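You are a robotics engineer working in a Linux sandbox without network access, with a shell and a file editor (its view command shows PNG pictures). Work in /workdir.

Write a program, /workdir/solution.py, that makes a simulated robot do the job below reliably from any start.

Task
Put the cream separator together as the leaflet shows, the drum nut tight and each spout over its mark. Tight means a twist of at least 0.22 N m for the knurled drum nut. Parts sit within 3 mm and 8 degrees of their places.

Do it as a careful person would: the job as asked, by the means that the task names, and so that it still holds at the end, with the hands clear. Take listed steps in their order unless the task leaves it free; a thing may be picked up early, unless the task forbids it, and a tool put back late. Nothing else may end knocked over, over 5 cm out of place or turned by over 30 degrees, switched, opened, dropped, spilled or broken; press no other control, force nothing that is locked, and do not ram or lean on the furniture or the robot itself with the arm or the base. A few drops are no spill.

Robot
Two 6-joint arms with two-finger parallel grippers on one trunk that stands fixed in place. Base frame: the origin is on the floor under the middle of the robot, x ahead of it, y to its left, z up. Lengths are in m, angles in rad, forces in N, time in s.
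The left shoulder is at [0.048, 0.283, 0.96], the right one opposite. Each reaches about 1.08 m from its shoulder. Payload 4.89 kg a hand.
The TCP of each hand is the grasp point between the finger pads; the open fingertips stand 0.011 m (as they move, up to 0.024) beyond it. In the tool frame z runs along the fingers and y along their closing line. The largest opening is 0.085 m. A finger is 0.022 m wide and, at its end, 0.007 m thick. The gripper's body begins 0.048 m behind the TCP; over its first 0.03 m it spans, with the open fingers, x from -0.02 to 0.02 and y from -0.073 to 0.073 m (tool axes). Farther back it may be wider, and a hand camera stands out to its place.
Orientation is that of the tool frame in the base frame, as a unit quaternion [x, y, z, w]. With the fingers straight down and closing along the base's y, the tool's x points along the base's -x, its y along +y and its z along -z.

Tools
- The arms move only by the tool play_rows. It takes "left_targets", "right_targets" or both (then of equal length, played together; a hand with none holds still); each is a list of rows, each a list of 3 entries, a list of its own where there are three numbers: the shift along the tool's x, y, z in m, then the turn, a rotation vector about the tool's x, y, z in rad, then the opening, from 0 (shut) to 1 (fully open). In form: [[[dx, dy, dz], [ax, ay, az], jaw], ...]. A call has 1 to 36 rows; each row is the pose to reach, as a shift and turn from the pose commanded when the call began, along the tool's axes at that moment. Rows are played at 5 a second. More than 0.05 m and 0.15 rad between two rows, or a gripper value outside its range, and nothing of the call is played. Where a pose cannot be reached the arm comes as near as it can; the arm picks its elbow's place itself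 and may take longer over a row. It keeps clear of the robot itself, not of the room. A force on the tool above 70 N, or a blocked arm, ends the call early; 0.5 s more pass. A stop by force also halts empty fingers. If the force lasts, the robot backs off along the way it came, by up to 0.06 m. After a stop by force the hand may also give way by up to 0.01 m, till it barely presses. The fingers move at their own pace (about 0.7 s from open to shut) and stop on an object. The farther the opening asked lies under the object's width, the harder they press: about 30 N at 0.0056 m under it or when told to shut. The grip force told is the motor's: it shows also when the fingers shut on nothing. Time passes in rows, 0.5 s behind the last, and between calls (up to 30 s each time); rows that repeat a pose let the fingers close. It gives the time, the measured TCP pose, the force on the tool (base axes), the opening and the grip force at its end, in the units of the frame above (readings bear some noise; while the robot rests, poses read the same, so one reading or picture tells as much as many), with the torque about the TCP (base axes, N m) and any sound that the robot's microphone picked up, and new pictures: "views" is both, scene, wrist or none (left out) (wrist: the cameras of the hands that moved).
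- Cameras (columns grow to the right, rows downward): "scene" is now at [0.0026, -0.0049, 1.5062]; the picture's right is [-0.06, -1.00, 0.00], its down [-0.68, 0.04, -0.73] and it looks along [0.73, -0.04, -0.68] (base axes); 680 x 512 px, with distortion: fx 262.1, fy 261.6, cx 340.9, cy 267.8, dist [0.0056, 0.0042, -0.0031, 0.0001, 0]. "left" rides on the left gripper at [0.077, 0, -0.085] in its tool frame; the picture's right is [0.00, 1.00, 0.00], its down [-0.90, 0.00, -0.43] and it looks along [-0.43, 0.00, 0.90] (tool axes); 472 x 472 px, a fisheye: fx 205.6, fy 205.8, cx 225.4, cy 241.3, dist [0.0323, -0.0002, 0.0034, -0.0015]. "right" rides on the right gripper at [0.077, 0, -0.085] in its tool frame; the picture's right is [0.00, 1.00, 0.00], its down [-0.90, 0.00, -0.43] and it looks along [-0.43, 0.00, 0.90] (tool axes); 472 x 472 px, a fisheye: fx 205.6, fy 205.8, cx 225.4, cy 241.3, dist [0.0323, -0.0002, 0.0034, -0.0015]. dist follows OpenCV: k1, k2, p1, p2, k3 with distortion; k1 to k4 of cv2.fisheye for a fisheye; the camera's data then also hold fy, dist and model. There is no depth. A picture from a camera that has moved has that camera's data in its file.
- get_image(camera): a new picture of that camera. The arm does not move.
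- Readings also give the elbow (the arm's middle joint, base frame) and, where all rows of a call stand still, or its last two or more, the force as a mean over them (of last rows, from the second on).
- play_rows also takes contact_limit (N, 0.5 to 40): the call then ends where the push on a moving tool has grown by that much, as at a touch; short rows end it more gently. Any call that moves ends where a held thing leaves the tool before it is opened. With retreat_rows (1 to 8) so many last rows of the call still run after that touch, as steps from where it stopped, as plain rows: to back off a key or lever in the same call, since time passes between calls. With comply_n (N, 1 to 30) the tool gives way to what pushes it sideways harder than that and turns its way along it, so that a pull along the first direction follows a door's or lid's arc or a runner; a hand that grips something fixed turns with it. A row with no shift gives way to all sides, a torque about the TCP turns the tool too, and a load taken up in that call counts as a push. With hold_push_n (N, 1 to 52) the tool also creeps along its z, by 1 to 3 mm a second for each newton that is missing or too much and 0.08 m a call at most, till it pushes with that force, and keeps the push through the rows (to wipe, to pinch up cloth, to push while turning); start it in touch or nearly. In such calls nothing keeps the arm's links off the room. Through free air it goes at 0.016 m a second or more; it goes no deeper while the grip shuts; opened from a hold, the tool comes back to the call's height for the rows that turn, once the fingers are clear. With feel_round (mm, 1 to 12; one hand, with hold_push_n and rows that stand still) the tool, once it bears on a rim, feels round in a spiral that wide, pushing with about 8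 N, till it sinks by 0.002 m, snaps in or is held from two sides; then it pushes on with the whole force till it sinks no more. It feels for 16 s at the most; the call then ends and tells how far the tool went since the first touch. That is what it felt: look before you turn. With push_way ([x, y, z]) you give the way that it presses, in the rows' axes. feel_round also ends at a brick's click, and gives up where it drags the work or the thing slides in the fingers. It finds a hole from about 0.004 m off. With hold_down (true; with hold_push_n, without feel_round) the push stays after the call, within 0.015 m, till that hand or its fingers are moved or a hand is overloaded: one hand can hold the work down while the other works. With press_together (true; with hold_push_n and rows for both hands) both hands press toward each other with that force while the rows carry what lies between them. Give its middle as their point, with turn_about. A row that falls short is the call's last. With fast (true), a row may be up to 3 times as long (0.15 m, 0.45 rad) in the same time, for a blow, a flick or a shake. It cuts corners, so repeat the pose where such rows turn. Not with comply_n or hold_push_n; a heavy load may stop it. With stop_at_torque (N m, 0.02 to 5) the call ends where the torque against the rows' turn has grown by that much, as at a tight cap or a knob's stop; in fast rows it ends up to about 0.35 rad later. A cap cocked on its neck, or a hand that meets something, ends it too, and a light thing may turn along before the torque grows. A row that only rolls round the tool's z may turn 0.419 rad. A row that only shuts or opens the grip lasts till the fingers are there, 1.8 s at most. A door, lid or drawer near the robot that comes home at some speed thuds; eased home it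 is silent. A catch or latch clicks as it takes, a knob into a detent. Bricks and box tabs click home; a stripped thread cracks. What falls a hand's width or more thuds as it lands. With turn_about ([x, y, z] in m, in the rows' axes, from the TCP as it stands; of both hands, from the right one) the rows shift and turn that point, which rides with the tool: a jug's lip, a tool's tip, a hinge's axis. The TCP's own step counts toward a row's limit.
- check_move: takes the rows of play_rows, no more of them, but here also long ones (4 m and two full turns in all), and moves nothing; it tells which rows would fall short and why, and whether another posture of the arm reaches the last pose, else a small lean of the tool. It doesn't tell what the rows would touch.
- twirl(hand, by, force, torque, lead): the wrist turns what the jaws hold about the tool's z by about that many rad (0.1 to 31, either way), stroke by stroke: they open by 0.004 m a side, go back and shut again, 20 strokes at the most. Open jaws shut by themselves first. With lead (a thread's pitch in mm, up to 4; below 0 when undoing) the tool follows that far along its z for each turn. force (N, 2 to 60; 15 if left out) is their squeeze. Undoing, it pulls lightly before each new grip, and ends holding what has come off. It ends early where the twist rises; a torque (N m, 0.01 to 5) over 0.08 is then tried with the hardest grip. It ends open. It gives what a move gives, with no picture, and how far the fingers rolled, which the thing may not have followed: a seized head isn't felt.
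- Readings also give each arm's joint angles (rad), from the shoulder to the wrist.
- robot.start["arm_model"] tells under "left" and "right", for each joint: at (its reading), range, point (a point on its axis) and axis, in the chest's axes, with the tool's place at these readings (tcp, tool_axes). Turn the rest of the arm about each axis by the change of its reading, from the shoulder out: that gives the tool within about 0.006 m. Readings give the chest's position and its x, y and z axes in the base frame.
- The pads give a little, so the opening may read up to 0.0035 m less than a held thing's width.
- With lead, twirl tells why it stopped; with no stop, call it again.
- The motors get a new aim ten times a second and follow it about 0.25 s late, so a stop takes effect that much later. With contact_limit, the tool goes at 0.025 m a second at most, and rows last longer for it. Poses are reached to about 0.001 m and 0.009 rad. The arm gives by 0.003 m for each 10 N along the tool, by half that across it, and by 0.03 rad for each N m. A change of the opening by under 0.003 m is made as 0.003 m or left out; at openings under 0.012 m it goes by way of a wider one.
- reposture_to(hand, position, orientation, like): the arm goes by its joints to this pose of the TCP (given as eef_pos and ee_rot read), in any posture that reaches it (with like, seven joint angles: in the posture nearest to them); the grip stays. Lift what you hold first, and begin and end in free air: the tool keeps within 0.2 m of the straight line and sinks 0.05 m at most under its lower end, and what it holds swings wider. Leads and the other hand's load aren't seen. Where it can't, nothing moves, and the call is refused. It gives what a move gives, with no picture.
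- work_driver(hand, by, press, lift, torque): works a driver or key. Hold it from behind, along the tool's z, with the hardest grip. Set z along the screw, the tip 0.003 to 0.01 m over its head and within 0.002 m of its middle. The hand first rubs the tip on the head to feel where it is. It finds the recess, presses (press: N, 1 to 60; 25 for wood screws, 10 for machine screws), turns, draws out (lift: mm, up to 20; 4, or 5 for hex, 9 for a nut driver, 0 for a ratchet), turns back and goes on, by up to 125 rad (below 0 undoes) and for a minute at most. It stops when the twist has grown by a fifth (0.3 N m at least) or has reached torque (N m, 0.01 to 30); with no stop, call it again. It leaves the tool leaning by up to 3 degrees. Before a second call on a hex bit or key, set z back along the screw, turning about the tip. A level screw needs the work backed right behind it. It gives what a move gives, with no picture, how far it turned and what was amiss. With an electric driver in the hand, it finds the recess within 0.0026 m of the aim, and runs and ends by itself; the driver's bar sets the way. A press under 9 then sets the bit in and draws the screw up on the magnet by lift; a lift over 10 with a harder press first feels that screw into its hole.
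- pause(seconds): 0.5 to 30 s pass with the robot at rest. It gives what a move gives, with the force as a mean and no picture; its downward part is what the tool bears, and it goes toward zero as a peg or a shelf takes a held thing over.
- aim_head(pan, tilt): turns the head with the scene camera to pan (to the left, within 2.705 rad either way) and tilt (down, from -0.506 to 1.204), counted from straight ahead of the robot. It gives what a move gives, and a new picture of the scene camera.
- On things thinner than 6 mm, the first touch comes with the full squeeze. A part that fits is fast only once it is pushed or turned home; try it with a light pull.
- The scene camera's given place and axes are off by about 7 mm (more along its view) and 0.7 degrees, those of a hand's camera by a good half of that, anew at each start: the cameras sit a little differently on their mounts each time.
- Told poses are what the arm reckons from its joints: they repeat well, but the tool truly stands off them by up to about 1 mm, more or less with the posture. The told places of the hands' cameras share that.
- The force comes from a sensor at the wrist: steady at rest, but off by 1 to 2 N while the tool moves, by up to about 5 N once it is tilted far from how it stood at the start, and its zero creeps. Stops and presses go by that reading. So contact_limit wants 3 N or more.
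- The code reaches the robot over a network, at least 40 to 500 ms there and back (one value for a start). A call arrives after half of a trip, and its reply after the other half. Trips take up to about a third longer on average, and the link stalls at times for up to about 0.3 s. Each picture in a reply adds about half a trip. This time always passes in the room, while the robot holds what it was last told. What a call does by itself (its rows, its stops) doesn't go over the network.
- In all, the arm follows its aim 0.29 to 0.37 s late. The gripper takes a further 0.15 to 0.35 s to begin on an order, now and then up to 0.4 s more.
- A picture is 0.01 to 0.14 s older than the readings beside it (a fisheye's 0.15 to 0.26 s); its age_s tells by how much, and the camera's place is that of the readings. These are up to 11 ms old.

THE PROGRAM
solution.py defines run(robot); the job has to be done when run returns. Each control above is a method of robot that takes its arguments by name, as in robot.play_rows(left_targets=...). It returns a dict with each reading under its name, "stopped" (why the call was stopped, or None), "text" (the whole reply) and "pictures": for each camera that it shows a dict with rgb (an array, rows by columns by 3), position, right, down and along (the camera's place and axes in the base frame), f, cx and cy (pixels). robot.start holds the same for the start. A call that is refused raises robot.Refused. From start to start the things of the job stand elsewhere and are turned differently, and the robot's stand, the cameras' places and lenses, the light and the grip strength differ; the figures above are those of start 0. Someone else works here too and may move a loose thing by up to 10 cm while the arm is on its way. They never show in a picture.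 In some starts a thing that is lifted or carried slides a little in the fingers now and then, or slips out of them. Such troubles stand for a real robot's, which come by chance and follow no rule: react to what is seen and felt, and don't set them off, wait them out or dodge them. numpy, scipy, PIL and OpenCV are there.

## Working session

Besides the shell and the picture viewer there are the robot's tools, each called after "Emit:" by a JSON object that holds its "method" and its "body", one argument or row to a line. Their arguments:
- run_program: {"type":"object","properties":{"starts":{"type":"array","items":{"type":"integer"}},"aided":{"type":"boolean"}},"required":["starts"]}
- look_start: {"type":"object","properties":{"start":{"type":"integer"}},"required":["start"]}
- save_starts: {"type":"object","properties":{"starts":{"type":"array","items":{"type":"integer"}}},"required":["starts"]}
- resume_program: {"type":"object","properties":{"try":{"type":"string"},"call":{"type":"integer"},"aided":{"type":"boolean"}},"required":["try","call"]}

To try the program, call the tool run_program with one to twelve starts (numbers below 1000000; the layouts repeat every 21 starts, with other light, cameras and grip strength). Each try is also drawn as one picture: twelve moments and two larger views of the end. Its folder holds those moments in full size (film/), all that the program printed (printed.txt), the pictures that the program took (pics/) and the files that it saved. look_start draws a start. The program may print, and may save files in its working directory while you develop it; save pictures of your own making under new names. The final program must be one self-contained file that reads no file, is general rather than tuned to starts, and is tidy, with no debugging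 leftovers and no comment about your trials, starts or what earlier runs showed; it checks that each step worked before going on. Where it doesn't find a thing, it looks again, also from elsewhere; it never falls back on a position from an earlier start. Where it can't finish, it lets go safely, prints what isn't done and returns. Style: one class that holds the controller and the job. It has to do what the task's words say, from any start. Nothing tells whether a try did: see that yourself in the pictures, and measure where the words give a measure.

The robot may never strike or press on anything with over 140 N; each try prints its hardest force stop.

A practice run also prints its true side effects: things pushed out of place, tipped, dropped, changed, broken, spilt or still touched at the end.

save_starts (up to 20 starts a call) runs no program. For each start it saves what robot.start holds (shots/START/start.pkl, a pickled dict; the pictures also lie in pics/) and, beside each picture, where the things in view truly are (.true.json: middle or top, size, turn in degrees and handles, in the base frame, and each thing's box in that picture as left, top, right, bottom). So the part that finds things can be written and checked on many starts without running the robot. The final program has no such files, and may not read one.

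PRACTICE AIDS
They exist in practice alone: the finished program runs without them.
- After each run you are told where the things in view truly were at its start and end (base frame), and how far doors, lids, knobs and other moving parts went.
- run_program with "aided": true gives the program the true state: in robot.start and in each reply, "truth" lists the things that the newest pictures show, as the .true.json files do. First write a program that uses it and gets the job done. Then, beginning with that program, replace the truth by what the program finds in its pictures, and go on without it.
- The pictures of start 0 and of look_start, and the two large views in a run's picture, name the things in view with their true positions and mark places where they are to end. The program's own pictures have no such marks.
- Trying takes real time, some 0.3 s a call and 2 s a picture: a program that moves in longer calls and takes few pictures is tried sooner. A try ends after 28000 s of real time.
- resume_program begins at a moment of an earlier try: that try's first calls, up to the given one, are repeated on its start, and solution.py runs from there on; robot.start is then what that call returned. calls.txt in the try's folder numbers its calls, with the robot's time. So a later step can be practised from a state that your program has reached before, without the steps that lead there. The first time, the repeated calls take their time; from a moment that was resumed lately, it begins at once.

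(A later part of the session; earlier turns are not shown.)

Emit:
{"method": "run_program", "body": {
  "starts": [22,23,26,28,29,31,32,33,35,36,37,38],
  "aided": true
}}

```text
start 22: the program ran to its end; ended at 1011 s after 398 calls; force stops 0; side effects: none; picture: runs/015_start22/film.png
truly, at the start (base frame, m): drum bottom middle [0.753, 0.2, 0.779], turned 4.0 degrees; disc stack middle [0.703, 0.082, 0.764], turned -127.0 degrees; parting cone middle [0.658, 0.498, 0.758], turned 126.0 degrees; drum hood middle [0.936, 0.073, 0.77], turned 162.0 degrees; milk spout middle [0.647, -0.167, 0.754], turned -42.0 degrees; cream spout middle [1.012, 0.281, 0.754], turned -107.0 degrees; float chamber middle [0.846, -0.244, 0.76], turned -7.0 degrees; milk float middle [0.79, 0.464, 0.752], turned 11.0 degrees; supply tank middle [0.901, -0.455, 0.781], turned 66.0 degrees; tank tap middle [0.631, -0.344, 0.785], turned -63.0 degrees; knurled drum nut middle [0.623, 0.275, 0.747], turned 108.0 degrees; tap holder middle [0.695, -0.39, 0.756], turned -90.0 degrees
truly, at the end (base frame, m): milk spout middle [0.777, 0.028, 0.854], turned -140.0 degrees; cream spout middle [0.777, -0.027, 0.876], turned -40.0 degrees; float chamber middle [0.8, 0.0, 0.904], turned 13.0 degrees; supply tank middle [0.801, 0.0, 0.959], turned 106.0 degrees; tank tap middle [0.801, 0.0, 0.977], turned -43.0 degrees; tap holder middle [0.695, -0.39, 0.756], turned -90.0 degrees
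Trying again: the tank tap does not seem to sit in its place.
seated 11 calls 398 time 1010.5 real 1291

start 23: the program ran to its end; ended at 948 s after 371 calls; force stops 0; side effects: none; picture: runs/015_start23/film.png
truly, at the start (base frame, m): drum bottom middle [0.655, 0.0, 0.779], turned 84.0 degrees; disc stack middle [0.738, 0.194, 0.764], turned 133.0 degrees; parting cone middle [0.772, 0.326, 0.758], turned -76.0 degrees; drum hood middle [0.941, 0.017, 0.77], turned 25.0 degrees; milk spout middle [0.667, -0.215, 0.754], turned 31.0 degrees; cream spout middle [0.992, 0.319, 0.754], turned 83.0 degrees; float chamber middle [0.865, -0.144, 0.76], turned -94.0 degrees; milk float middle [0.632, 0.411, 0.752], turned -119.0 degrees; supply tank middle [0.931, -0.373, 0.781], turned -113.0 degrees; tank tap middle [0.748, -0.536, 0.785], turned -91.0 degrees; knurled drum nut middle [0.834, 0.502, 0.747], turned 77.0 degrees; tap holder middle [0.695, -0.39, 0.756], turned -90.0 degrees
truly, at the end (base frame, m): milk spout middle [0.777, 0.027, 0.854], turned -140.0 degrees; cream spout middle [0.777, -0.028, 0.876], turned -41.0 degrees; float chamber middle [0.801, -0.001, 0.904], turned -84.0 degrees; milk float middle [0.8, 0.0, 0.913], turned -159.0 degrees; supply tank middle [0.801, -0.001, 0.959], turned -93.0 degrees; tank tap middle [0.8, -0.001, 0.977], turned -51.0 degrees; tap holder middle [0.695, -0.39, 0.756], turned -90.0 degrees
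seated 11 calls 371 time 948.3 real 1259

start 26: the program ran to its end; ended at 1079 s after 463 calls; force stops 0; side effects: none; picture: runs/015_start26/film.png
truly, at the start (base frame, m): drum bottom middle [0.637, 0.184, 0.779], turned 24.0 degrees; disc stack middle [0.644, 0.463, 0.764], turned -102.0 degrees; parting cone middle [0.74, 0.562, 0.758], turned 180.0 degrees; drum hood middle [0.941, 0.142, 0.77], turned 60.0 degrees; milk spout middle [0.684, -0.182, 0.754], turned -49.0 degrees; cream spout middle [0.924, 0.468, 0.754], turned -135.0 degrees; float chamber middle [0.939, -0.044, 0.76], turned -61.0 degrees; milk float middle [0.733, 0.425, 0.752], turned -155.0 degrees; supply tank middle [0.926, -0.418, 0.781], turned 159.0 degrees; tank tap middle [0.849, -0.231, 0.785], turned 78.0 degrees; knurled drum nut middle [0.739, 0.199, 0.747], turned -101.0 degrees; tap holder middle [0.695, -0.34, 0.756], turned -90.0 degrees
truly, at the end (base frame, m): milk spout middle [0.777, 0.077, 0.854], turned -140.0 degrees; cream spout middle [0.777, 0.022, 0.876], turned -40.0 degrees; float chamber middle [0.8, 0.049, 0.904], turned -51.0 degrees; milk float middle [0.8, 0.05, 0.913], turned 175.0 degrees; supply tank middle [0.799, 0.049, 0.959], turned -161.0 degrees; tank tap middle [0.798, 0.049, 0.977], turned 98.0 degrees; tap holder middle [0.695, -0.34, 0.756], turned -90.0 degrees
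Trying again: the milk spout slipped out of the fingers.
seated 11 calls 463 time 1078.7 real 1393

start 28: the program ran to its end; ended at 1229 s after 452 calls; force stops 0; side effects: none; picture: runs/015_start28/film.png
truly, at the start (base frame, m): drum bottom middle [0.809, 0.175, 0.779], turned 6.0 degrees; disc stack middle [0.68, 0.162, 0.764], turned -176.0 degrees; parting cone middle [0.68, 0.43, 0.758], turned 56.0 degrees; drum hood middle [0.65, 0.032, 0.77], turned -78.0 degrees; milk spout middle [0.704, -0.223, 0.754], turned 92.0 degrees; cream spout middle [0.959, 0.172, 0.754], turned 180.0 degrees; float chamber middle [0.911, -0.157, 0.76], turned -97.0 degrees; milk float middle [0.866, 0.472, 0.752], turned -164.0 degrees; supply tank middle [0.89, -0.469, 0.781], turned -153.0 degrees; tank tap middle [0.705, -0.485, 0.785], turned 60.0 degrees; knurled drum nut middle [0.619, 0.297, 0.747], turned 136.0 degrees; tap holder middle [0.695, -0.39, 0.756], turned -90.0 degrees
truly, at the end (base frame, m): milk spout middle [0.778, 0.028, 0.854], turned -140.0 degrees; cream spout middle [0.777, -0.027, 0.876], turned -41.0 degrees; float chamber middle [0.8, -0.001, 0.904], turned -87.0 degrees; milk float middle [0.8, 0.0, 0.913], turned 156.0 degrees; supply tank middle [0.8, 0.0, 0.959], turned -118.0 degrees; tank tap middle [0.799, -0.001, 0.977], turned 100.0 degrees; tap holder middle [0.695, -0.39, 0.756], turned -90.0 degrees
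Trying again: the supply tank is not where it was.
seated 11 calls 452 time 1229.1 real 1494

start 29: the program ran to its end; ended at 1327 s after 565 calls; force stops 0; side effects: none; picture: runs/015_start29/film.png
truly, at the start (base frame, m): drum bottom middle [0.956, 0.113, 0.779], turned -132.0 degrees; disc stack middle [0.656, 0.289, 0.764], turned 72.0 degrees; parting cone middle [0.741, 0.452, 0.758], turned 110.0 degrees; drum hood middle [0.839, 0.248, 0.77], turned -95.0 degrees; milk spout middle [0.674, -0.073, 0.754], turned 173.0 degrees; cream spout middle [1.021, 0.307, 0.754], turned 111.0 degrees; float chamber middle [0.888, -0.124, 0.76], turned -8.0 degrees; milk float middle [0.929, 0.464, 0.752], turned -45.0 degrees; supply tank middle [0.864, -0.353, 0.781], turned -55.0 degrees; tank tap middle [0.692, -0.406, 0.785], turned 177.0 degrees; knurled drum nut middle [0.703, 0.174, 0.747], turned 80.0 degrees; tap holder middle [0.695, -0.34, 0.756], turned -90.0 degrees
truly, at the end (base frame, m): milk spout middle [0.779, 0.078, 0.854], turned -143.0 degrees; cream spout middle [0.778, 0.023, 0.876], turned -41.0 degrees; float chamber middle [0.8, 0.05, 0.904], turned 64.0 degrees; milk float middle [0.799, 0.049, 0.913], turned -155.0 degrees; supply tank middle [0.8, 0.05, 0.959], turned -18.0 degrees; tank tap middle [0.8, 0.05, 0.977], turned -143.0 degrees; tap holder middle [0.695, -0.34, 0.756], turned -90.0 degrees
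Trying again: the drum hood does not seem to sit in its place.
Trying again: the supply tank is not where it was.
seated 11 calls 565 time 1326.6 real 1608

start 31: the program ran to its end; ended at 934 s after 369 calls; force stops 0; side effects: none; picture: runs/015_start31/film.png
truly, at the start (base frame, m): drum bottom middle [0.668, 0.082, 0.779], turned -38.0 degrees; disc stack middle [0.849, 0.22, 0.764], turned -36.0 degrees; parting cone middle [0.754, 0.437, 0.758], turned -154.0 degrees; drum hood middle [0.936, 0.096, 0.77], turned 150.0 degrees; milk spout middle [0.715, -0.157, 0.754], turned -179.0 degrees; cream spout middle [0.984, 0.395, 0.754], turned 84.0 degrees; float chamber middle [0.9, -0.164, 0.76], turned 177.0 degrees; milk float middle [0.728, 0.325, 0.752], turned 117.0 degrees; supply tank middle [0.982, -0.363, 0.781], turned -105.0 degrees; tank tap middle [0.785, -0.412, 0.785], turned 75.0 degrees; knurled drum nut middle [0.637, 0.366, 0.747], turned 106.0 degrees; tap holder middle [0.695, -0.34, 0.756], turned -90.0 degrees
truly, at the end (base frame, m): milk spout middle [0.777, 0.078, 0.854], turned -140.0 degrees; cream spout middle [0.777, 0.022, 0.876], turned -40.0 degrees; float chamber middle [0.799, 0.05, 0.904], turned -173.0 degrees; milk float middle [0.799, 0.05, 0.913], turned 97.0 degrees; supply tank middle [0.8, 0.05, 0.959], turned -86.0 degrees; tank tap middle [0.8, 0.05, 0.977], turned 115.0 degrees; tap holder middle [0.695, -0.34, 0.756], turned -90.0 degrees
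seated 11 calls 369 time 934.4 real 1219

start 32: the program ran to its end; ended at 1358 s after 608 calls; force stops 0; side effects: none; picture: runs/015_start32/film.png
truly, at the start (base frame, m): drum bottom middle [0.627, 0.133, 0.779], turned 86.0 degrees; disc stack middle [0.679, 0.272, 0.764], turned -16.0 degrees; parting cone middle [0.898, 0.363, 0.758], turned 174.0 degrees; drum hood middle [0.828, 0.2, 0.77], turned 101.0 degrees; milk spout middle [0.686, -0.243, 0.754], turned 7.0 degrees; cream spout middle [1.065, 0.236, 0.754], turned 145.0 degrees; float chamber middle [0.872, -0.17, 0.76], turned 44.0 degrees; milk float middle [0.721, 0.478, 0.752], turned 33.0 degrees; supply tank middle [0.883, -0.405, 0.781], turned -92.0 degrees; tank tap middle [0.74, -0.506, 0.785], turned 44.0 degrees; knurled drum nut middle [0.818, 0.329, 0.747], turned 73.0 degrees; tap holder middle [0.695, -0.39, 0.756], turned -90.0 degrees
truly, at the end (base frame, m): milk spout middle [0.778, 0.029, 0.854], turned -141.0 degrees; cream spout middle [0.778, -0.026, 0.876], turned -40.0 degrees; float chamber middle [0.802, 0.002, 0.904], turned 55.0 degrees; milk float middle [0.801, 0.001, 0.913], turned 3.0 degrees; supply tank middle [0.803, 0.002, 0.959], turned -73.0 degrees; tank tap middle [0.802, 0.002, 0.977], turned 84.0 degrees; tap holder middle [0.695, -0.39, 0.756], turned -90.0 degrees
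Trying again: the milk spout does not seem to sit in its place.
Trying again: the milk spout does not seem to sit in its place.
Trying again: the supply tank slipped out of the fingers.
Trying again: the supply tank does not go down to its seat.
Trying again: the supply tank slipped out of the fingers.
seated 11 calls 608 time 1357.8 real 1725

start 33: the program ran to its end; ended at 1151 s after 486 calls; force stops 0; side effects: none; picture: runs/015_start33/film.png
truly, at the start (base frame, m): drum bottom middle [0.701, 0.154, 0.779], turned 112.0 degrees; disc stack middle [0.731, 0.336, 0.764], turned 167.0 degrees; parting cone middle [0.635, 0.297, 0.758], turned -89.0 degrees; drum hood middle [0.644, 0.013, 0.77], turned -148.0 degrees; milk spout middle [0.656, -0.224, 0.754], turned -56.0 degrees; cream spout middle [0.968, 0.216, 0.754], turned 147.0 degrees; float chamber middle [0.933, -0.156, 0.76], turned 96.0 degrees; milk float middle [0.717, 0.477, 0.752], turned 173.0 degrees; supply tank middle [0.905, -0.374, 0.781], turned -20.0 degrees; tank tap middle [0.821, -0.189, 0.785], turned -123.0 degrees; knurled drum nut middle [0.644, 0.397, 0.747], turned 61.0 degrees; tap holder middle [0.695, -0.39, 0.756], turned -90.0 degrees
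truly, at the end (base frame, m): milk spout middle [0.777, 0.028, 0.854], turned -140.0 degrees; cream spout middle [0.777, -0.027, 0.876], turned -40.0 degrees; float chamber middle [0.8, 0.0, 0.904], turned 116.0 degrees; milk float middle [0.8, 0.0, 0.913], turned 143.0 degrees; supply tank middle [0.801, 0.0, 0.959], turned -2.0 degrees; tank tap middle [0.801, 0.0, 0.977], turned -110.0 degrees; tap holder middle [0.695, -0.39, 0.756], turned -90.0 degrees
Trying again: the cream spout slipped out of the fingers.
seated 11 calls 486 time 1150.8 real 1472

start 35: the program ran to its end; ended at 1251 s after 484 calls; force stops 0; side effects: none; picture: runs/015_start35/film.png
truly, at the start (base frame, m): drum bottom middle [0.67, 0.146, 0.779], turned -42.0 degrees; disc stack middle [0.877, 0.385, 0.764], turned -97.0 degrees; parting cone middle [0.7, 0.395, 0.758], turned -81.0 degrees; drum hood middle [0.903, 0.111, 0.77], turned -63.0 degrees; milk spout middle [0.67, -0.156, 0.754], turned -62.0 degrees; cream spout middle [1.028, 0.303, 0.754], turned 174.0 degrees; float chamber middle [0.92, -0.159, 0.76], turned 0.0 degrees; milk float middle [0.795, 0.205, 0.752], turned 90.0 degrees; supply tank middle [0.871, -0.471, 0.781], turned 62.0 degrees; tank tap middle [0.819, -0.301, 0.785], turned 46.0 degrees; knurled drum nut middle [0.881, 0.527, 0.747], turned 40.0 degrees; tap holder middle [0.695, -0.39, 0.756], turned -90.0 degrees
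truly, at the end (base frame, m): milk spout middle [0.777, 0.028, 0.854], turned -140.0 degrees; cream spout middle [0.777, -0.027, 0.876], turned -41.0 degrees; float chamber middle [0.8, 0.0, 0.904], turned 10.0 degrees; milk float middle [0.8, 0.0, 0.913], turned 18.0 degrees; supply tank middle [0.8, 0.001, 0.959], turned 102.0 degrees; tank tap middle [0.8, 0.001, 0.977], turned 66.0 degrees; tap holder middle [0.695, -0.39, 0.756], turned -90.0 degrees
Trying again: the milk spout slipped out of the fingers.
Trying again: the milk spout slipped out of the fingers.
Trying again: the cream spout slipped out of the fingers.
seated 11 calls 484 time 1250.5 real 1515

start 36: the program ran to its end; ended at 1055 s after 422 calls; force stops 0; side effects: none; picture: runs/015_start36/film.png
truly, at the start (base frame, m): drum bottom middle [0.645, 0.242, 0.779], turned 114.0 degrees; disc stack middle [0.692, 0.435, 0.764], turned 158.0 degrees; parting cone middle [0.82, 0.458, 0.758], turned 9.0 degrees; drum hood middle [0.659, 0.082, 0.77], turned 127.0 degrees; milk spout middle [0.703, -0.122, 0.754], turned -89.0 degrees; cream spout middle [0.973, 0.384, 0.754], turned -20.0 degrees; float chamber middle [0.928, -0.086, 0.76], turned -87.0 degrees; milk float middle [0.935, 0.18, 0.752], turned -83.0 degrees; supply tank middle [0.854, -0.341, 0.781], turned -108.0 degrees; tank tap middle [0.777, -0.007, 0.785], turned -171.0 degrees; knurled drum nut middle [0.818, 0.33, 0.747], turned -86.0 degrees; tap holder middle [0.695, -0.29, 0.756], turned -90.0 degrees
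truly, at the end (base frame, m): milk spout middle [0.778, 0.128, 0.854], turned -140.0 degrees; cream spout middle [0.777, 0.073, 0.876], turned -41.0 degrees; float chamber middle [0.8, 0.1, 0.904], turned -78.0 degrees; milk float middle [0.8, 0.1, 0.913], turned -83.0 degrees; supply tank middle [0.799, 0.1, 0.959], turned -82.0 degrees; tank tap middle [0.799, 0.1, 0.977], turned 109.0 degrees
Trying again: the disc stack slipped out of the fingers.
Trying again: the drum nut slipped out of the fingers.
seated 11 calls 422 time 1055.2 real 1351

start 37: the program ran to its end; ended at 1135 s after 416 calls; force stops 0; side effects: none; picture: runs/015_start37/film.png
truly, at the start (base frame, m): drum bottom middle [0.643, 0.111, 0.779], turned 90.0 degrees; disc stack middle [0.919, 0.19, 0.764], turned -77.0 degrees; parting cone middle [0.768, 0.402, 0.758], turned -23.0 degrees; drum hood middle [0.763, 0.211, 0.77], turned 67.0 degrees; milk spout middle [0.672, -0.148, 0.754], turned -4.0 degrees; cream spout middle [1.051, 0.419, 0.754], turned 81.0 degrees; float chamber middle [0.905, -0.085, 0.76], turned -73.0 degrees; milk float middle [0.883, 0.417, 0.752], turned 44.0 degrees; supply tank middle [0.883, -0.416, 0.781], turned -81.0 degrees; tank tap middle [0.816, -0.198, 0.785], turned -149.0 degrees; knurled drum nut middle [0.679, 0.376, 0.747], turned 108.0 degrees; tap holder middle [0.695, -0.34, 0.756], turned -90.0 degrees
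truly, at the end (base frame, m): milk spout middle [0.777, 0.078, 0.854], turned -141.0 degrees; cream spout middle [0.777, 0.022, 0.876], turned -39.0 degrees; float chamber middle [0.8, 0.05, 0.904], turned -64.0 degrees; milk float middle [0.801, 0.05, 0.913], turned 14.0 degrees; supply tank middle [0.8, 0.05, 0.959], turned -42.0 degrees; tank tap middle [0.8, 0.05, 0.977], turned -129.0 degrees; tap holder middle [0.695, -0.34, 0.756], turned -90.0 degrees
Trying again: the tank tap does not seem to sit in its place.
seated 11 calls 416 time 1134.7 real 1377

start 38: the program ran to its end; ended at 934 s after 402 calls; force stops 0; side effects: none; picture: runs/015_start38/film.png
truly, at the start (base frame, m): drum bottom middle [0.642, 0.056, 0.779], turned 75.0 degrees; disc stack middle [0.647, 0.266, 0.764], turned -33.0 degrees; parting cone middle [0.652, 0.387, 0.758], turned 18.0 degrees; drum hood middle [0.81, 0.174, 0.77], turned 140.0 degrees; milk spout middle [0.713, -0.234, 0.754], turned -97.0 degrees; cream spout middle [1.064, 0.293, 0.754], turned 161.0 degrees; float chamber middle [0.919, -0.119, 0.76], turned 167.0 degrees; milk float middle [0.747, 0.404, 0.752], turned -109.0 degrees; supply tank middle [0.969, -0.428, 0.781], turned -115.0 degrees; tank tap middle [0.799, -0.423, 0.785], turned 71.0 degrees; knurled drum nut middle [0.919, 0.416, 0.747], turned -98.0 degrees; tap holder middle [0.695, -0.39, 0.756], turned -90.0 degrees
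truly, at the end (base frame, m): milk spout middle [0.777, 0.027, 0.854], turned -140.0 degrees; cream spout middle [0.777, -0.028, 0.876], turned -41.0 degrees; float chamber middle [0.8, 0.0, 0.904], turned 177.0 degrees; milk float middle [0.8, 0.0, 0.913], turned -140.0 degrees; supply tank middle [0.8, 0.0, 0.959], turned -76.0 degrees; tank tap middle [0.799, 0.0, 0.977], turned 110.0 degrees; tap holder middle [0.695, -0.39, 0.756], turned -90.0 degrees
seated 11 calls 402 time 933.8 real 1241
```

```bash
cd /workdir; python dev/sum.py 015 | cut -c1-420; grep -h "INSPECT\|  sits" runs/015_start{22,29,32,37}/trace.txt | cut -c1-190 | head -90
```

```text
015_start22 seated 11 easy 0
  #356 !does not seem to sit in <.40 2,-1,193/1 ok> OK
015_start23 seated 11 easy 0

015_start26 seated 13 easy 1

015_start28 seated 11 easy 0
  #305 !is not where it was <.35 108,-415,1/0 ok> <.09 326,-66,-3/2 T107,-415,0/0> <.07 47,-736,56/68 T107,-415,0/0> <.02 97,32,261/104 T107,-415,0/0> r0w20l0^0 OK
015_start29 seated 14 easy 0
  #137 !does not seem to sit in <.28 1,0,85/1 ok> <.07 -134,-649,42/114 T1,-1,82/0> <.14 -45,-649,43/114 T1,-1,82/0> OK
  #471 !is not where it was <.57 83,-477,1/0 ok> r0w20l8^8 OK
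015_start31 seated 11 easy 0

015_start32 seated 11 easy 1
  #184 !does not seem to sit in <.52 -1,1,106/2 T-2,2,95/3> r0w22l0^2 !does not seem to sit in <.55 -1,0,103/1 ok> OK
015_start33 seated 13 easy 0
  #212 cream spout r198 z128: <.53 63,215,0/0 ok> l0w22l0^0 l0w22l0^0 OK
015_start35 seated 11 easy 2

015_start36 seated 11 easy 2

015_start37 seated 11 easy 0
  #375 !does not seem to sit in <.38 0,0,193/0 ok> OK
015_start38 seated 11 easy 0

#194 t=562   sits milk spout True edge [69.4 70.8 65.1 66.8 84.3 85.8 79.4 85.1] [ 0.3 -0.7  0.1 -1.6 -3.8  3.1] true [  0.2   0.  100. ] tilt 0 yaw -230.0
#194 t=562 INSPECT 6 6 milk spout 0.69 -0.7 0 yaw -230.0
#230 t=641   sits cream spout True edge [78.8 78.  73.9 74.8 90.9 91.6 92.3 86.3] [-0.9 -0.3  0.3  1.7  0.6  4.6] true [  0.2   0.2 122. ] tilt 0 yaw -130.0
#230 t=641 INSPECT 7 7 milk spout 0.56 -0.7 0 yaw -230.0 cream spout 0.71 0.0 0 yaw -130.0
#263 t=704   sits float chamber True edge [63.9 63.6 63.6 61.4 95.1 96.6 93.3 96.3] [ 0.4 -0.1  0.1 -2.  -2.2 -6.4] true [  0.1  -0.4 144. ] tilt 0 yaw -77.0
#263 t=704 INSPECT 8 8 milk spout 0.53 0.0 0 yaw -230.0 cream spout 0.67 0.0 0 yaw -130.0
#297 t=777   sits milk float True edge [66.3 70.3 76.5 74.  84.2 87.  81.8 85.1] [ 0.3  0.1  0.1 -5.7  7.7  2.3] true [  0.1  -0.4 161. ] tilt 0 yaw -109.0
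#297 t=777 INSPECT 9 9 milk spout 0.54 0.0 0 yaw -230.0 cream spout 0.67 0.0 0 yaw -130.0
#332 t=846   sits supply tank True edge [79.2 82.7 79.6 74.  92.3 85.4 84.9 91. ] [ 0.7 -0.2  0.3 -2.3 -4.8  3.5] true [  1.1  -0.4 178. ] tilt 0 yaw 16.0
#332 t=846 INSPECT 10 10 milk spout 0.40 -0.7 0 yaw -230.0 cream spout 0.37 0.0 0 yaw -130.0
#356 t=896   sits tank tap False edge [77.1 76.6] [  3.3   0.    0.7   3.5 -28.2  -0.3] true [  1.1  -0.4 192. ] tilt 0 yaw -133.0
#384 t=972   sits supply tank True edge [79.6 79.3 75.3 78.  85.8 79.3 79.2 85.7] [ 0.8 -0.2  0.4 -0.7 -6.1  9.5] true [  1.1  -0.4 178. ] tilt 0 yaw 16.0
#384 t=972 INSPECT 10 10 milk spout 0.42 0.0 0 yaw -230.0 cream spout 0.35 0.0 0 yaw -130.0
#397 t=1003   sits tank tap True edge [55.  61.2 66.5 54.4 74.5 79.5 80.  72.2] [ 0.2  0.5  0.6  5.7  4.8 -0.8] true [  1.1  -0.4 192. ] tilt 0 yaw -133.0
#397 t=1003 INSPECT 11 11 milk spout 0.43 0.0 0 yaw -230.0 cream spout 0.38 0.0 0 yaw -130.0
#137 t=266   sits drum hood False edge [60.3 92.6] [ -0.3  -0.2   4.1 -11.5 -16.7   4.4] true [ 1.3 -1.4 82. ] tilt 0 yaw -206.0
#254 t=690   sits milk spout True edge [71.8 70.1 67.4 69.4 90.7 87.6 80.4 85.5] [-0.3  0.9  1.   1.2 -1.4 -5.3] true [ -0.1  -1.4 100. ] tilt 0 yaw -231.0
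#254 t=690 INSPECT 6 6 milk spout 0.68 -0.0 0 yaw -231.0
#290 t=771   sits cream spout True edge [80.6 76.1 74.4 77.6 90.2 93.3 94.3 88.2] [ 1.6 -0.8  1.1  1.9 -3.   6.2] true [ -1.6  -1.8 122. ] tilt 0 yaw -130.0
#290 t=771 INSPECT 7 7 milk spout 0.60 -0.0 0 yaw -231.0 cream spout 0.69 -0.0 0 yaw -130.0
#321 t=830   sits float chamber True edge [69.3 66.1 62.9 63.7 91.5 95.4 96.1 93.9] [ 0.1  0.   0.5 -0.4 -3.2 -4. ] true [  0.3  -0.4 144. ] tilt 0 yaw -87.0
#321 t=830 INSPECT 8 5
#466 t=1110   sits milk float True edge [70.8 68.7 76.1 78.8 86.8 85.3 85.1 88.2] [ 0.6 -0.6  0.4  5.8 -2.1 -2.8] true [ -0.7  -1.4 161. ] tilt 0 yaw -245.0
#466 t=1110 INSPECT 9 9 milk spout 0.61 -2.3 0 yaw -233.0 cream spout 0.67 -0.0 0 yaw -131.0
#498 t=1188   sits milk float True edge [70.5 69.4 74.3 79.3 85.5 86.7 83.8 88.2] [ 0.6 -0.8  0.7 -4.3  4.9 -1.1] true [ -0.7  -1.4 161. ] tilt 0 yaw -245.0
#498 t=1188 INSPECT 9 9 milk spout 0.61 -2.3 0 yaw -233.0 cream spout 0.63 -0.0 0 yaw -131.0
#531 t=1251   sits supply tank True edge [79.9 81.7 81.6 79.6 94.7 75.9 75.5 94.3] [ 0.1 -0.3  0.7 -2.  -1.7 14.7] true [  0.3  -0.4 178. ] tilt 0 yaw -108.0
#531 t=1251 INSPECT 10 10 milk spout 0.45 -2.3 0 yaw -233.0 cream spout 0.51 -0.0 0 yaw -131.0
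#564 t=1319   sits tank tap True edge [65.4 65.9 66.9 56.7 76.1 81.4 75.6 68.8] [ 0.6  0.3  0.9  6.6 -5.7  1.4] true [  0.3  -0.4 192. ] tilt 0 yaw -233.0
#564 t=1319 INSPECT 11 11 milk spout 0.42 -2.3 0 yaw -233.0 cream spout 0.51 -1.5 0 yaw -131.0
#184 t=514   sits milk spout False edge [49.8 97.1] [  0.5  -0.7   0.9 -28.6   1.6   4.6] true [-1.7  2.5 95. ] tilt 3 yaw -230.0
#228 t=603   sits milk spout False edge [51.7 95.3] [ -0.2   0.2  -0.9 -67.9 -64.2  -7.4] true [ -1.2  -0.9 100. ] tilt 0 yaw -231.0
#256 t=674   sits milk spout True edge [62.9 55.  51.2 53.4 86.  86.2 80.4 86.8] [ 0.2 -0.3  1.  -4.6  1.4 -2.1] true [ -1.2  -0.9 100. ] tilt 0 yaw -231.0
#256 t=674 INSPECT 6 6 milk spout 0.62 -0.7 0 yaw -231.0
#311 t=783   sits cream spout True edge [71.1 67.3 65.9 61.5 95.3 93.9 95.8 88.4] [  0.4   0.2   1.1 -10.4   3.9  -6.1] true [ -0.2  -2.8 122. ] tilt 0 yaw -131.0
#311 t=783 INSPECT 7 7 milk spout 0.46 0.0 0 yaw -231.0 cream spout 0.61 0.8 0 yaw -131.0
#344 t=842   sits float chamber True edge [64.4 62.9 54.3 48.8 97.3 98.1 96.  95. ] [  0.1  -0.3   1.  -25.9 -10.    3.5] true [  0.2   0.  144. ] tilt 0 yaw -36.0
#344 t=842 INSPECT 8 8 milk spout 0.51 -0.7 0 yaw -231.0 cream spout 0.66 -0.7 0 yaw -131.0
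#379 t=912   sits milk float True edge [68.3 70.4 77.7 75.8 89.5 87.  90.9 85.5] [ 0.4 -1.4  0.8  0.6  9.3 -1.7] true [ -0.8  -2.  161. ] tilt 0 yaw -88.0
#379 t=912 INSPECT 9 9 milk spout 0.51 -0.7 0 yaw -231.0 cream spout 0.65 -0.7 0 yaw -131.0
#419 t=1003   sits milk float True edge [64.3 70.7 76.3 71.7 86.8 87.  94.9 93.4] [ 0.6 -1.3  1.1  3.1 -3.  -3.5] true [ -0.8  -2.  161. ] tilt 0 yaw -88.0
#419 t=1003 INSPECT 9 9 milk spout 0.50 -0.7 0 yaw -231.0 cream spout 0.66 -0.7 0 yaw -131.0
#497 t=1120   sits milk float True edge [65.7 70.1 77.5 77.1 84.2 85.7 92.2 94.6] [ 1.7 -0.1  1.  -0.1 -4.4 -3.2] true [  1.2  -1.  161. ] tilt 0 yaw -86.0
#497 t=1120 INSPECT 9 9 milk spout 0.54 -0.7 0 yaw -231.0 cream spout 0.60 0.0 0 yaw -130.0
#538 t=1217   sits milk float True edge [65.2 70.9 79.  76.8 86.8 88.3 92.2 94.6] [ 1.6 -0.1  1.  -6.2 -4.  -3.9] true [  1.2  -1.  161. ] tilt 0 yaw -86.0
#538 t=1217 INSPECT 9 9 milk spout 0.54 -0.7 0 yaw -231.0 cream spout 0.68 0.8 0 yaw -130.0
#572 t=1280   sits supply tank True edge [52.8 69.3 62.1 50.4 93.2 88.2 88.3 90.4] [  0.4  -0.5   0.9 -12.2 -13.2   0.7] true [  2.2   0.  178. ] tilt 0 yaw -163.0
#572 t=1280 INSPECT 10 10 milk spout 0.39 -0.7 0 yaw -231.0 cream spout 0.34 0.0 0 yaw -130.0
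#607 t=1351   sits tank tap True edge [47.2 54.5 53.7 50.2 71.9 78.7 79.1 74.7] [ 0.5 -0.2  0.5  8.7  4.5 -3.7] true [  1.2   0.  192. ] tilt 0 yaw -6.0
#607 t=1351 INSPECT 11 11 milk spout 0.38 -0.7 0 yaw -231.0 cream spout 0.33 0.0 0 yaw -130.0
#194 t=607   sits milk spout True edge [73.  65.4 63.5 67.  89.3 84.8 79.2 86.8] [ 0.1 -0.1  0.7 -0.6 -5.2 -2.9] true [ -0.   -0.1 100. ] tilt 0 yaw -231.0
#194 t=607 INSPECT 6 6 milk spout 0.70 0.0 0 yaw -231.0
#249 t=732   sits cream spout True edge [79.3 75.4 73.8 75.5 90.5 92.7 92.9 87.1] [ 0.  -0.1  0.7  2.5 -1.5  4.8] true [ -0.   -0.1 122. ] tilt 0 yaw -129.0
#249 t=732 INSPECT 7 7 milk spout 0.58 0.0 0 yaw -231.0 cream spout 0.67 0.8 0 yaw -129.0
#282 t=804   sits float chamber True edge [67.7 64.6 61.  58.5 90.9 95.4 96.  94.5] [-0.7 -0.4  0.5  1.3 -2.4  7.6] true [ -0.7  -0.1 144. ] tilt 0 yaw -154.0
#282 t=804 INSPECT 8 8 milk spout 0.54 0.0 0 yaw -231.0 cream spout 0.63 0.8 0 yaw -129.0
#316 t=884   sits milk float True edge [66.1 70.  75.9 78.1 86.7 85.7 85.7 93.2] [ 0.9  0.5  0.6  8.5 -1.3 -1.5] true [  1.3  -0.1 161. ] tilt 0 yaw -76.0
#316 t=884 INSPECT 9 9 milk spout 0.55 0.0 0 yaw -231.0 cream spout 0.63 0.0 0 yaw -129.0
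#352 t=964   sits supply tank True edge [77.8 71.2 76.5 80.1 94.7 87.2 88.3 92.9] [ 0.5 -0.3  0.7 -1.  -3.1  5.4] true [  0.3  -0.1 178. ] tilt 0 yaw -132.0
#352 t=964 INSPECT 10 10 milk spout 0.39 -0.7 0 yaw -231.0 cream spout 0.50 -1.5 0 yaw -129.0
#375 t=1016   sits tank tap False edge [76.  75.3] [  3.1  -0.1   0.3   6.1 -32.    0.5] true [  0.3  -0.1 192. ] tilt 0 yaw -219.0
#402 t=1092   sits supply tank True edge [77.  73.3 75.3 77.2 85.8 81.8 81.4 85.9] [ 0.1 -0.2  0.7  0.5 -2.7 12.7] true [  0.3  -0.1 178. ] tilt 0 yaw -132.0
#402 t=1092 INSPECT 10 10 milk spout 0.42 -0.7 0 yaw -231.0 cream spout 0.51 -1.5 0 yaw -129.0
#415 t=1127   sits tank tap True edge [72.2 60.  57.7 56.5 75.3 87.9 90.6 75.9] [-0.3 -0.4  0.9 -2.   3.6  0.4] true [  0.3  -0.1 192. ] tilt 0 yaw -219.0
#415 t=1127 INSPECT 11 11 milk spout 0.42 -0.7 0 yaw -231.0 cream spout 0.50 -1.5 0 yaw -129.0
```

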